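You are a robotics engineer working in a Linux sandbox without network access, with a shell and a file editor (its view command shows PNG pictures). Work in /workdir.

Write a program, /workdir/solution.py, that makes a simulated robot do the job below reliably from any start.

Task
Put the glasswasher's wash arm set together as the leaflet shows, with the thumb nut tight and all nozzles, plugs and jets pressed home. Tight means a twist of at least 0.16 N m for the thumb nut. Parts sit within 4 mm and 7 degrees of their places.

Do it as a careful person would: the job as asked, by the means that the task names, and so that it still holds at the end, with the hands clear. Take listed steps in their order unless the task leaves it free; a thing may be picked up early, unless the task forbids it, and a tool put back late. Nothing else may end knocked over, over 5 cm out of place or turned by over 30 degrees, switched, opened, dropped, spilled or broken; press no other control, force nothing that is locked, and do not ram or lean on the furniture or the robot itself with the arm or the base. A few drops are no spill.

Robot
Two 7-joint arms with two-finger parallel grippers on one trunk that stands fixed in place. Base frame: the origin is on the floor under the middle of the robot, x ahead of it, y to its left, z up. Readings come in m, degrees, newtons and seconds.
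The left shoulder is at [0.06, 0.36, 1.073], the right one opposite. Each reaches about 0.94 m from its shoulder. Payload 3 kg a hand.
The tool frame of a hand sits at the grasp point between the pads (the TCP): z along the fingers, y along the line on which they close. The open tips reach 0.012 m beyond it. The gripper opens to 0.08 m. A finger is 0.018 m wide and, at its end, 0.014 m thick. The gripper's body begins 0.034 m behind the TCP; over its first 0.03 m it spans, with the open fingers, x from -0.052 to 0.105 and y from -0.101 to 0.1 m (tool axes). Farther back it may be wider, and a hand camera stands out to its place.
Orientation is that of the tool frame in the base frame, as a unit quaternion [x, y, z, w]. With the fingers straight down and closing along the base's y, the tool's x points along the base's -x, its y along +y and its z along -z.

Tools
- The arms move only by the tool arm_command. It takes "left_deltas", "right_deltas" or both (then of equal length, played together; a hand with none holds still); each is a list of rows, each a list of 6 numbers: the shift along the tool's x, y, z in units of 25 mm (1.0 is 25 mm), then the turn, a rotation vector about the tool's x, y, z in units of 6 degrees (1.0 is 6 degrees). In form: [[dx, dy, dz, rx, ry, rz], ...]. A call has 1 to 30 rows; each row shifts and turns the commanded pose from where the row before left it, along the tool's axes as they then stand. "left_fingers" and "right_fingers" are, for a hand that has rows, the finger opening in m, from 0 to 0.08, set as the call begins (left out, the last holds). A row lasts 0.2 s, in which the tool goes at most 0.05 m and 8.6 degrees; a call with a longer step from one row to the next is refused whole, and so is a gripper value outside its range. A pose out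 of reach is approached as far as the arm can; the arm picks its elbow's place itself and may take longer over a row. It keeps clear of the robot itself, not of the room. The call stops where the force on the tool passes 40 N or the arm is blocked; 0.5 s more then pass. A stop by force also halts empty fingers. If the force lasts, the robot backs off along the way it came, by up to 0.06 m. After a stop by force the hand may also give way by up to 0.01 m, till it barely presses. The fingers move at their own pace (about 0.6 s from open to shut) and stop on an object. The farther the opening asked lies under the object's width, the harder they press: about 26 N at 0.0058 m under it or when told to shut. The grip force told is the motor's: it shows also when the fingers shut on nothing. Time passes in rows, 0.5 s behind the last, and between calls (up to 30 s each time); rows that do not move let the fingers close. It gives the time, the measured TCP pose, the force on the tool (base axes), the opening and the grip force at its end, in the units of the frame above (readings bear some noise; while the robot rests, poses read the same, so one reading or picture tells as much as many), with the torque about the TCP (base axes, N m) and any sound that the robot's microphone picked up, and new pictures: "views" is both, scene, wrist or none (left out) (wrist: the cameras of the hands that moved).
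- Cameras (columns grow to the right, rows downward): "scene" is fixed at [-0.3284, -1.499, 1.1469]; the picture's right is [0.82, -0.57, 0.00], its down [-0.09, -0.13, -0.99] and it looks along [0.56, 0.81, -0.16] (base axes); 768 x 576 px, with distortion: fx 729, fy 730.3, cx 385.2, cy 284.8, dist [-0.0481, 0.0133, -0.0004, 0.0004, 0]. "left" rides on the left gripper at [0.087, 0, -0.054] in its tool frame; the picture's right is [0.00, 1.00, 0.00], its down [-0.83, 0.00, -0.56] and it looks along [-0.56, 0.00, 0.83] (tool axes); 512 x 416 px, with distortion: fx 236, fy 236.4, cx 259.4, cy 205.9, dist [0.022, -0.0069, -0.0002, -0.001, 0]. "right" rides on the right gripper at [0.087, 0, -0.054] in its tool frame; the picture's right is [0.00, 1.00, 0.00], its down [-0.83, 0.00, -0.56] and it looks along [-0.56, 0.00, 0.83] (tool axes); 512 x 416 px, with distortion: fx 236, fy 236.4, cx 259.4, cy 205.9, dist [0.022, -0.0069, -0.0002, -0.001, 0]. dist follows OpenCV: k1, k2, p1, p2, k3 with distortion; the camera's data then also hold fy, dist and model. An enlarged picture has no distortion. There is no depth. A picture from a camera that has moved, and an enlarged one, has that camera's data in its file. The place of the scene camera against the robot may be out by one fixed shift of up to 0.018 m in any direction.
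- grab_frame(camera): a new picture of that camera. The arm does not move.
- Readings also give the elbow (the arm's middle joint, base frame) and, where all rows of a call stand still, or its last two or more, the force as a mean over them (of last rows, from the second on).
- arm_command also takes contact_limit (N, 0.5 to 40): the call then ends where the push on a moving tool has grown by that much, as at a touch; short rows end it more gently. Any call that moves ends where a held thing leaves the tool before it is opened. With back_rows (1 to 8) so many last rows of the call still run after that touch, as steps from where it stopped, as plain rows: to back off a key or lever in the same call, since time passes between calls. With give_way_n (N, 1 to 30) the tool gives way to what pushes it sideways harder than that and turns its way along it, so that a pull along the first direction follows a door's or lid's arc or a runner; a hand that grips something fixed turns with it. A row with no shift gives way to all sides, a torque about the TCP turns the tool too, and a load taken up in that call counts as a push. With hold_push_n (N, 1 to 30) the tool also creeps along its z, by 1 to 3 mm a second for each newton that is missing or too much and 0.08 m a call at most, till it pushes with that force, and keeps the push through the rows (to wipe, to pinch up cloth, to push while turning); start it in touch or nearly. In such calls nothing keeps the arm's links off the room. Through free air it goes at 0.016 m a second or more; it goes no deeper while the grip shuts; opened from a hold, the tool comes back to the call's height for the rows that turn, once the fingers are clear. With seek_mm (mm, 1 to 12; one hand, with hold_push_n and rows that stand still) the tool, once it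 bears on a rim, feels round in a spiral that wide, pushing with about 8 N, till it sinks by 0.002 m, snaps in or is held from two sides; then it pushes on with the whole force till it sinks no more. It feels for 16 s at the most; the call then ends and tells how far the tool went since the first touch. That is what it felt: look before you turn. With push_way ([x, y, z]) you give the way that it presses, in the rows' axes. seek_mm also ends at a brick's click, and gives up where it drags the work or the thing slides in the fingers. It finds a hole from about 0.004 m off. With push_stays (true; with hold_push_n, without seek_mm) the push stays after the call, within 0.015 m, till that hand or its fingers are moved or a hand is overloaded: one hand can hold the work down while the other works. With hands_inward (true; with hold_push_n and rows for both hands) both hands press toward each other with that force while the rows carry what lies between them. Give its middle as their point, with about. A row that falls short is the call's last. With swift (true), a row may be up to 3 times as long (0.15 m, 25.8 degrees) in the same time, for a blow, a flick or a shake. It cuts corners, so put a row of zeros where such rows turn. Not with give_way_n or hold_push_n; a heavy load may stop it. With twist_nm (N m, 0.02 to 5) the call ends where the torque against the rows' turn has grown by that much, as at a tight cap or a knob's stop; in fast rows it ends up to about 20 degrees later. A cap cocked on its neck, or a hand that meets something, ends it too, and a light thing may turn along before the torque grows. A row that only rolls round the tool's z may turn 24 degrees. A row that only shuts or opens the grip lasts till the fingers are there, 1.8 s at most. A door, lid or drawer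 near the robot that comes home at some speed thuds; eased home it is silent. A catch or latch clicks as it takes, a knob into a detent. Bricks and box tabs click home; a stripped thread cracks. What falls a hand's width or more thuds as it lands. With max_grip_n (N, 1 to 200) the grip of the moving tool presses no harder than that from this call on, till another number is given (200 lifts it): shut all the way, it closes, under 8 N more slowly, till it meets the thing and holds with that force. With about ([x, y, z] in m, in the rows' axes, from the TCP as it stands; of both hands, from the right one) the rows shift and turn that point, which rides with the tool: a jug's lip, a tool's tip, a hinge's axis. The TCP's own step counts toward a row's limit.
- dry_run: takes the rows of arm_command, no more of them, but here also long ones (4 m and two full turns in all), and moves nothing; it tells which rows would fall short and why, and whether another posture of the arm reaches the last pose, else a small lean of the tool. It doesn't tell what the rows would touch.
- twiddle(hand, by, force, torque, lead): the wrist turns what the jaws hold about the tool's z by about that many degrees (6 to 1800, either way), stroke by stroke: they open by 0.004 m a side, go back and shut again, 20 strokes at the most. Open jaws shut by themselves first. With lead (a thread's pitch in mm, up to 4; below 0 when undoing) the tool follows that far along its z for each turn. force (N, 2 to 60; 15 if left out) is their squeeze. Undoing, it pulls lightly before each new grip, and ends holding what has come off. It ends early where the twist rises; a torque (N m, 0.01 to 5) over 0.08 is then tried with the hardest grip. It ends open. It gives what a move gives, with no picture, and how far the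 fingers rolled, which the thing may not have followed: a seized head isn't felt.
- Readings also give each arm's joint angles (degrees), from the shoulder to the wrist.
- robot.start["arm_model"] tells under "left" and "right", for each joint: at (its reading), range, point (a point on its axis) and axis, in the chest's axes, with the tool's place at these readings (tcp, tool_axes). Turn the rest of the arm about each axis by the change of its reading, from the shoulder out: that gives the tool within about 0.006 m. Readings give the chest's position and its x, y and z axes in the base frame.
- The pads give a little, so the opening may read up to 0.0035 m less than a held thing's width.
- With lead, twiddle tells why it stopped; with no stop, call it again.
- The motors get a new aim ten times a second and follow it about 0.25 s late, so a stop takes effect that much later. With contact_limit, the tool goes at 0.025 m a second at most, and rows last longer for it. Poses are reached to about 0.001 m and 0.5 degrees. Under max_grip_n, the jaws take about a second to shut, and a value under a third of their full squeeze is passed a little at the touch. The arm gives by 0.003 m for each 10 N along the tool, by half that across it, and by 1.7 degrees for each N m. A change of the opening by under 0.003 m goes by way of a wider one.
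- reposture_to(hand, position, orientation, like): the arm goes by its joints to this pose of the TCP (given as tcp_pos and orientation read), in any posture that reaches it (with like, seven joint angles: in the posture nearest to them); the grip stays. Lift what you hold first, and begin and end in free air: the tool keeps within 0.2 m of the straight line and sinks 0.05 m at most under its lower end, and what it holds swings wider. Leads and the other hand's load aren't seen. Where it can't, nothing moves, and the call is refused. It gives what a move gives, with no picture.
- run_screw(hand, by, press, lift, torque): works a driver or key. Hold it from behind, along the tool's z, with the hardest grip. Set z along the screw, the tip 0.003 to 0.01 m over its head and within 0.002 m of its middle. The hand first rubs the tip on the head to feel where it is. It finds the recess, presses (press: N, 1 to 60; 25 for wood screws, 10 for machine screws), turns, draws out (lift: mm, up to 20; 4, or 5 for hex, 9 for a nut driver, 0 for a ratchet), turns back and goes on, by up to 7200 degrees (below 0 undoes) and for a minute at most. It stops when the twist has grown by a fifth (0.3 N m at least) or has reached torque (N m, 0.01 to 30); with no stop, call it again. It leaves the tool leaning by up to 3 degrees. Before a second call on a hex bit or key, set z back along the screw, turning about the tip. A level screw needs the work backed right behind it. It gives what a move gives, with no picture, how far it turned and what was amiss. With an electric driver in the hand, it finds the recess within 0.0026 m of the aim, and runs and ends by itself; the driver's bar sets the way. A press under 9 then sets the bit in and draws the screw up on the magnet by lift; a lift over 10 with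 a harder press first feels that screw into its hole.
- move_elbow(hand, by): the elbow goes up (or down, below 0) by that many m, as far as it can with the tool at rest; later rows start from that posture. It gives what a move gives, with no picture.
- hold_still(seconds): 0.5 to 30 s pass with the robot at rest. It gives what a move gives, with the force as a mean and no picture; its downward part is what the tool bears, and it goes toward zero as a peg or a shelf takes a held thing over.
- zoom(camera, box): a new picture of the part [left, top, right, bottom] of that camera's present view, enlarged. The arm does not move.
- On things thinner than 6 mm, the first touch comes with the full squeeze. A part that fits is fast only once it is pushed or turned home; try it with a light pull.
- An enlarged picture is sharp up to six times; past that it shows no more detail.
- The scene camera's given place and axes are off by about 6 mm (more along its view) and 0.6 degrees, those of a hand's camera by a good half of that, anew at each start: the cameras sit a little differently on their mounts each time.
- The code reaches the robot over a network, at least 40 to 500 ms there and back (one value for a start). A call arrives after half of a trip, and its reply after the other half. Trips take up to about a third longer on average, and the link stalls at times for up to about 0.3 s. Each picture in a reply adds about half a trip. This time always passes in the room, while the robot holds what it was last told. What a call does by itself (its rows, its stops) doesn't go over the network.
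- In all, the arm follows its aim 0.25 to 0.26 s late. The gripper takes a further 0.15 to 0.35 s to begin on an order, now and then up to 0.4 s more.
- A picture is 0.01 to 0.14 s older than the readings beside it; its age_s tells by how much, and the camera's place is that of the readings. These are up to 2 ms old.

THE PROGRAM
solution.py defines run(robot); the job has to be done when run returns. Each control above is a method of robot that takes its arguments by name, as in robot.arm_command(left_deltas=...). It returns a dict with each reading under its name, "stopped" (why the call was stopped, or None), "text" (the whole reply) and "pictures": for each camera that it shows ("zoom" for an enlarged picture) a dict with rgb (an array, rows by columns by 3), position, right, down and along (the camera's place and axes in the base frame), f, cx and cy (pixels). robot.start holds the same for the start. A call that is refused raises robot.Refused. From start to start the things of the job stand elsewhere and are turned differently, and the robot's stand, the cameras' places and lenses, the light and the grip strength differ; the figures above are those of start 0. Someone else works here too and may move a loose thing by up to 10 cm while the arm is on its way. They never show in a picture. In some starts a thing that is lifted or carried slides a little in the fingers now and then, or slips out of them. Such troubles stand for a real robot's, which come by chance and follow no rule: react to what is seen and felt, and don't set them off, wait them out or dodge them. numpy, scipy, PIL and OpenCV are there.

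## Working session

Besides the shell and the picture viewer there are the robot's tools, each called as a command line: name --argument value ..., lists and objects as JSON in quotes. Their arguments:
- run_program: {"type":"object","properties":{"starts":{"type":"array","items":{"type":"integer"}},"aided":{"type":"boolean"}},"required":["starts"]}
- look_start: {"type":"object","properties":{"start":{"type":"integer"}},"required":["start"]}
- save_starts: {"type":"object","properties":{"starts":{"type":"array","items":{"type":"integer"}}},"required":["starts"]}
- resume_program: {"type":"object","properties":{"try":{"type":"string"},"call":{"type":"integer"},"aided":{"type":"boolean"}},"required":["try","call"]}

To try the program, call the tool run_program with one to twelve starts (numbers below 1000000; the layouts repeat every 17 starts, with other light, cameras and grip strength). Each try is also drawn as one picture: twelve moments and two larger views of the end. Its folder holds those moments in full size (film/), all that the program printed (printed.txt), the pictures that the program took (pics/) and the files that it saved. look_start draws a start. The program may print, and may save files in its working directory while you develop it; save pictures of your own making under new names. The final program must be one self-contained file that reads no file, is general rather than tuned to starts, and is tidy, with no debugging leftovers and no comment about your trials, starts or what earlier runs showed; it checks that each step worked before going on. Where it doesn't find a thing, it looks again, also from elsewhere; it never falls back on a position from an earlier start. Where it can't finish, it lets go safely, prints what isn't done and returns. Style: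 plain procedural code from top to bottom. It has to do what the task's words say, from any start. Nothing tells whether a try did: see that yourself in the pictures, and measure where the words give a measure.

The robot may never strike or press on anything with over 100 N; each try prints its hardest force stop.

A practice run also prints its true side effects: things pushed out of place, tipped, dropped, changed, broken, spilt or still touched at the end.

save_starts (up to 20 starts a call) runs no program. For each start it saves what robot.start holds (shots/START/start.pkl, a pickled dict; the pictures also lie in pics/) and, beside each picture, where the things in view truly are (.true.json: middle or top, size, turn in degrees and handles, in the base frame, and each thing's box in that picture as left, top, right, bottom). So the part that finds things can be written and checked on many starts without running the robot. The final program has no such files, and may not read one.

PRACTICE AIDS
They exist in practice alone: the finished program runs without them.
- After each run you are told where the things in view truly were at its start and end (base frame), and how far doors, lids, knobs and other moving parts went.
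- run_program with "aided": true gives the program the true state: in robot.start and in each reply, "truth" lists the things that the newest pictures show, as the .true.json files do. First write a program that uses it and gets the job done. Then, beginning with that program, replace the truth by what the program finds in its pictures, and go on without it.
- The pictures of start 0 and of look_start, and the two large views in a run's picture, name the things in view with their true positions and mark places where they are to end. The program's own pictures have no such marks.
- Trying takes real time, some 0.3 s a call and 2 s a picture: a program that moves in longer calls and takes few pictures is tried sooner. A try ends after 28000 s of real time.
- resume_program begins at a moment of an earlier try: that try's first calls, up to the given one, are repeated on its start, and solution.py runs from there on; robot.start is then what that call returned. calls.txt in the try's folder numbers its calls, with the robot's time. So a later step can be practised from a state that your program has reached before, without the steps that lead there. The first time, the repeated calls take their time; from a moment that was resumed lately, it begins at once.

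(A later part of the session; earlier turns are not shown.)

View /workdir/pics/s.png

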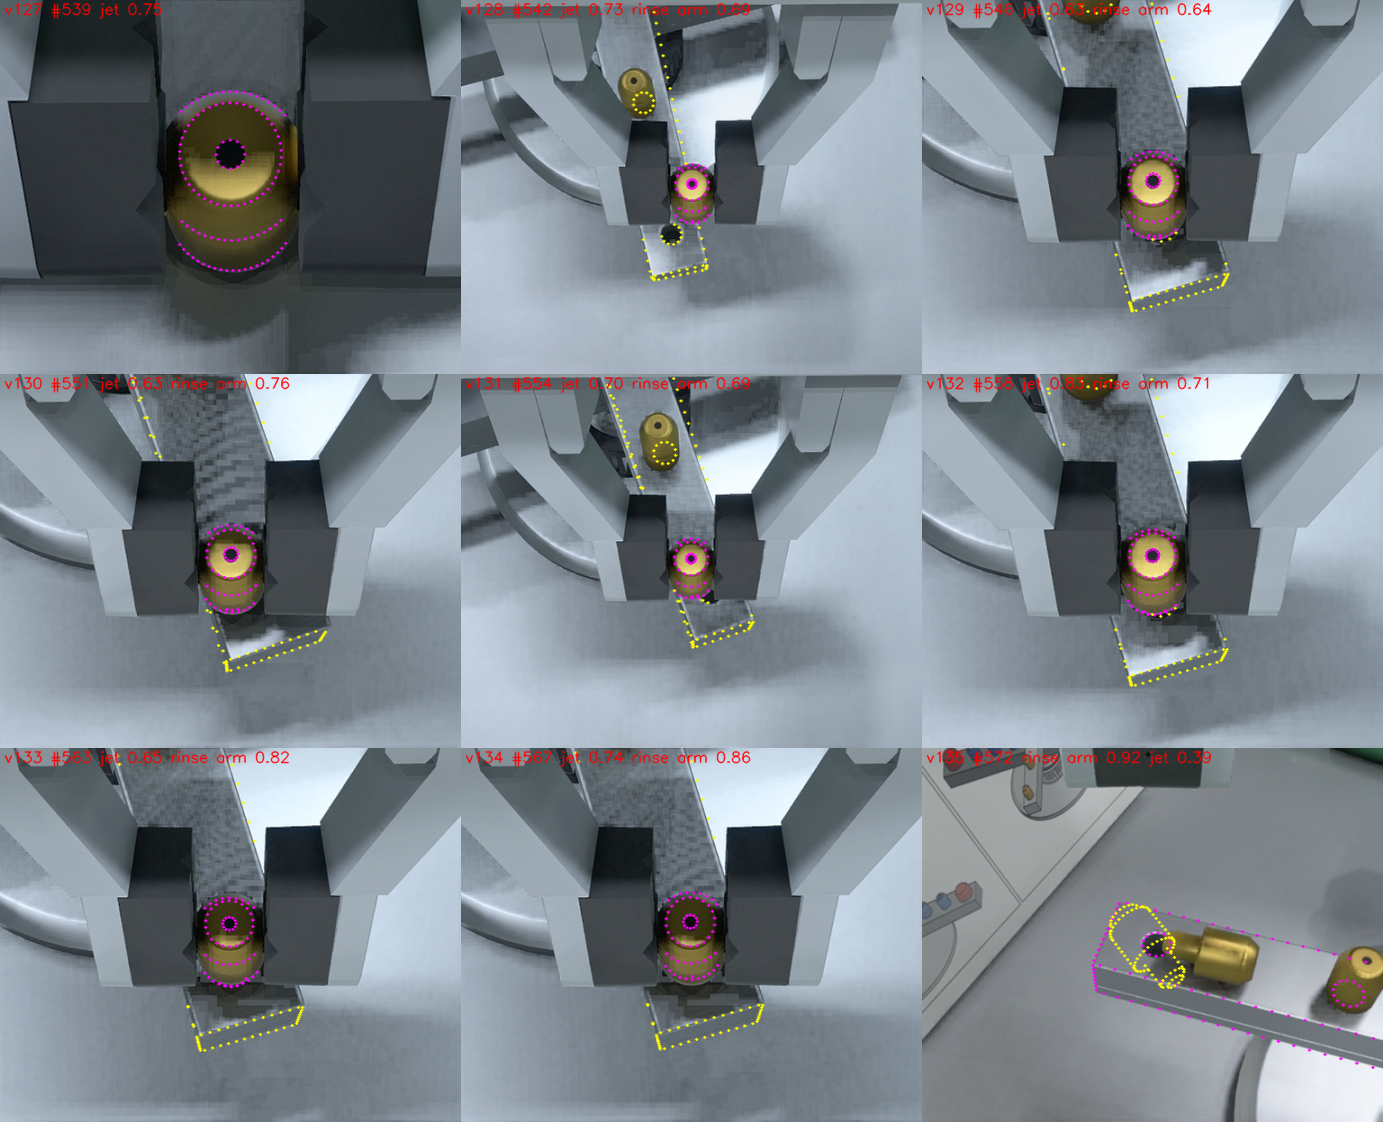

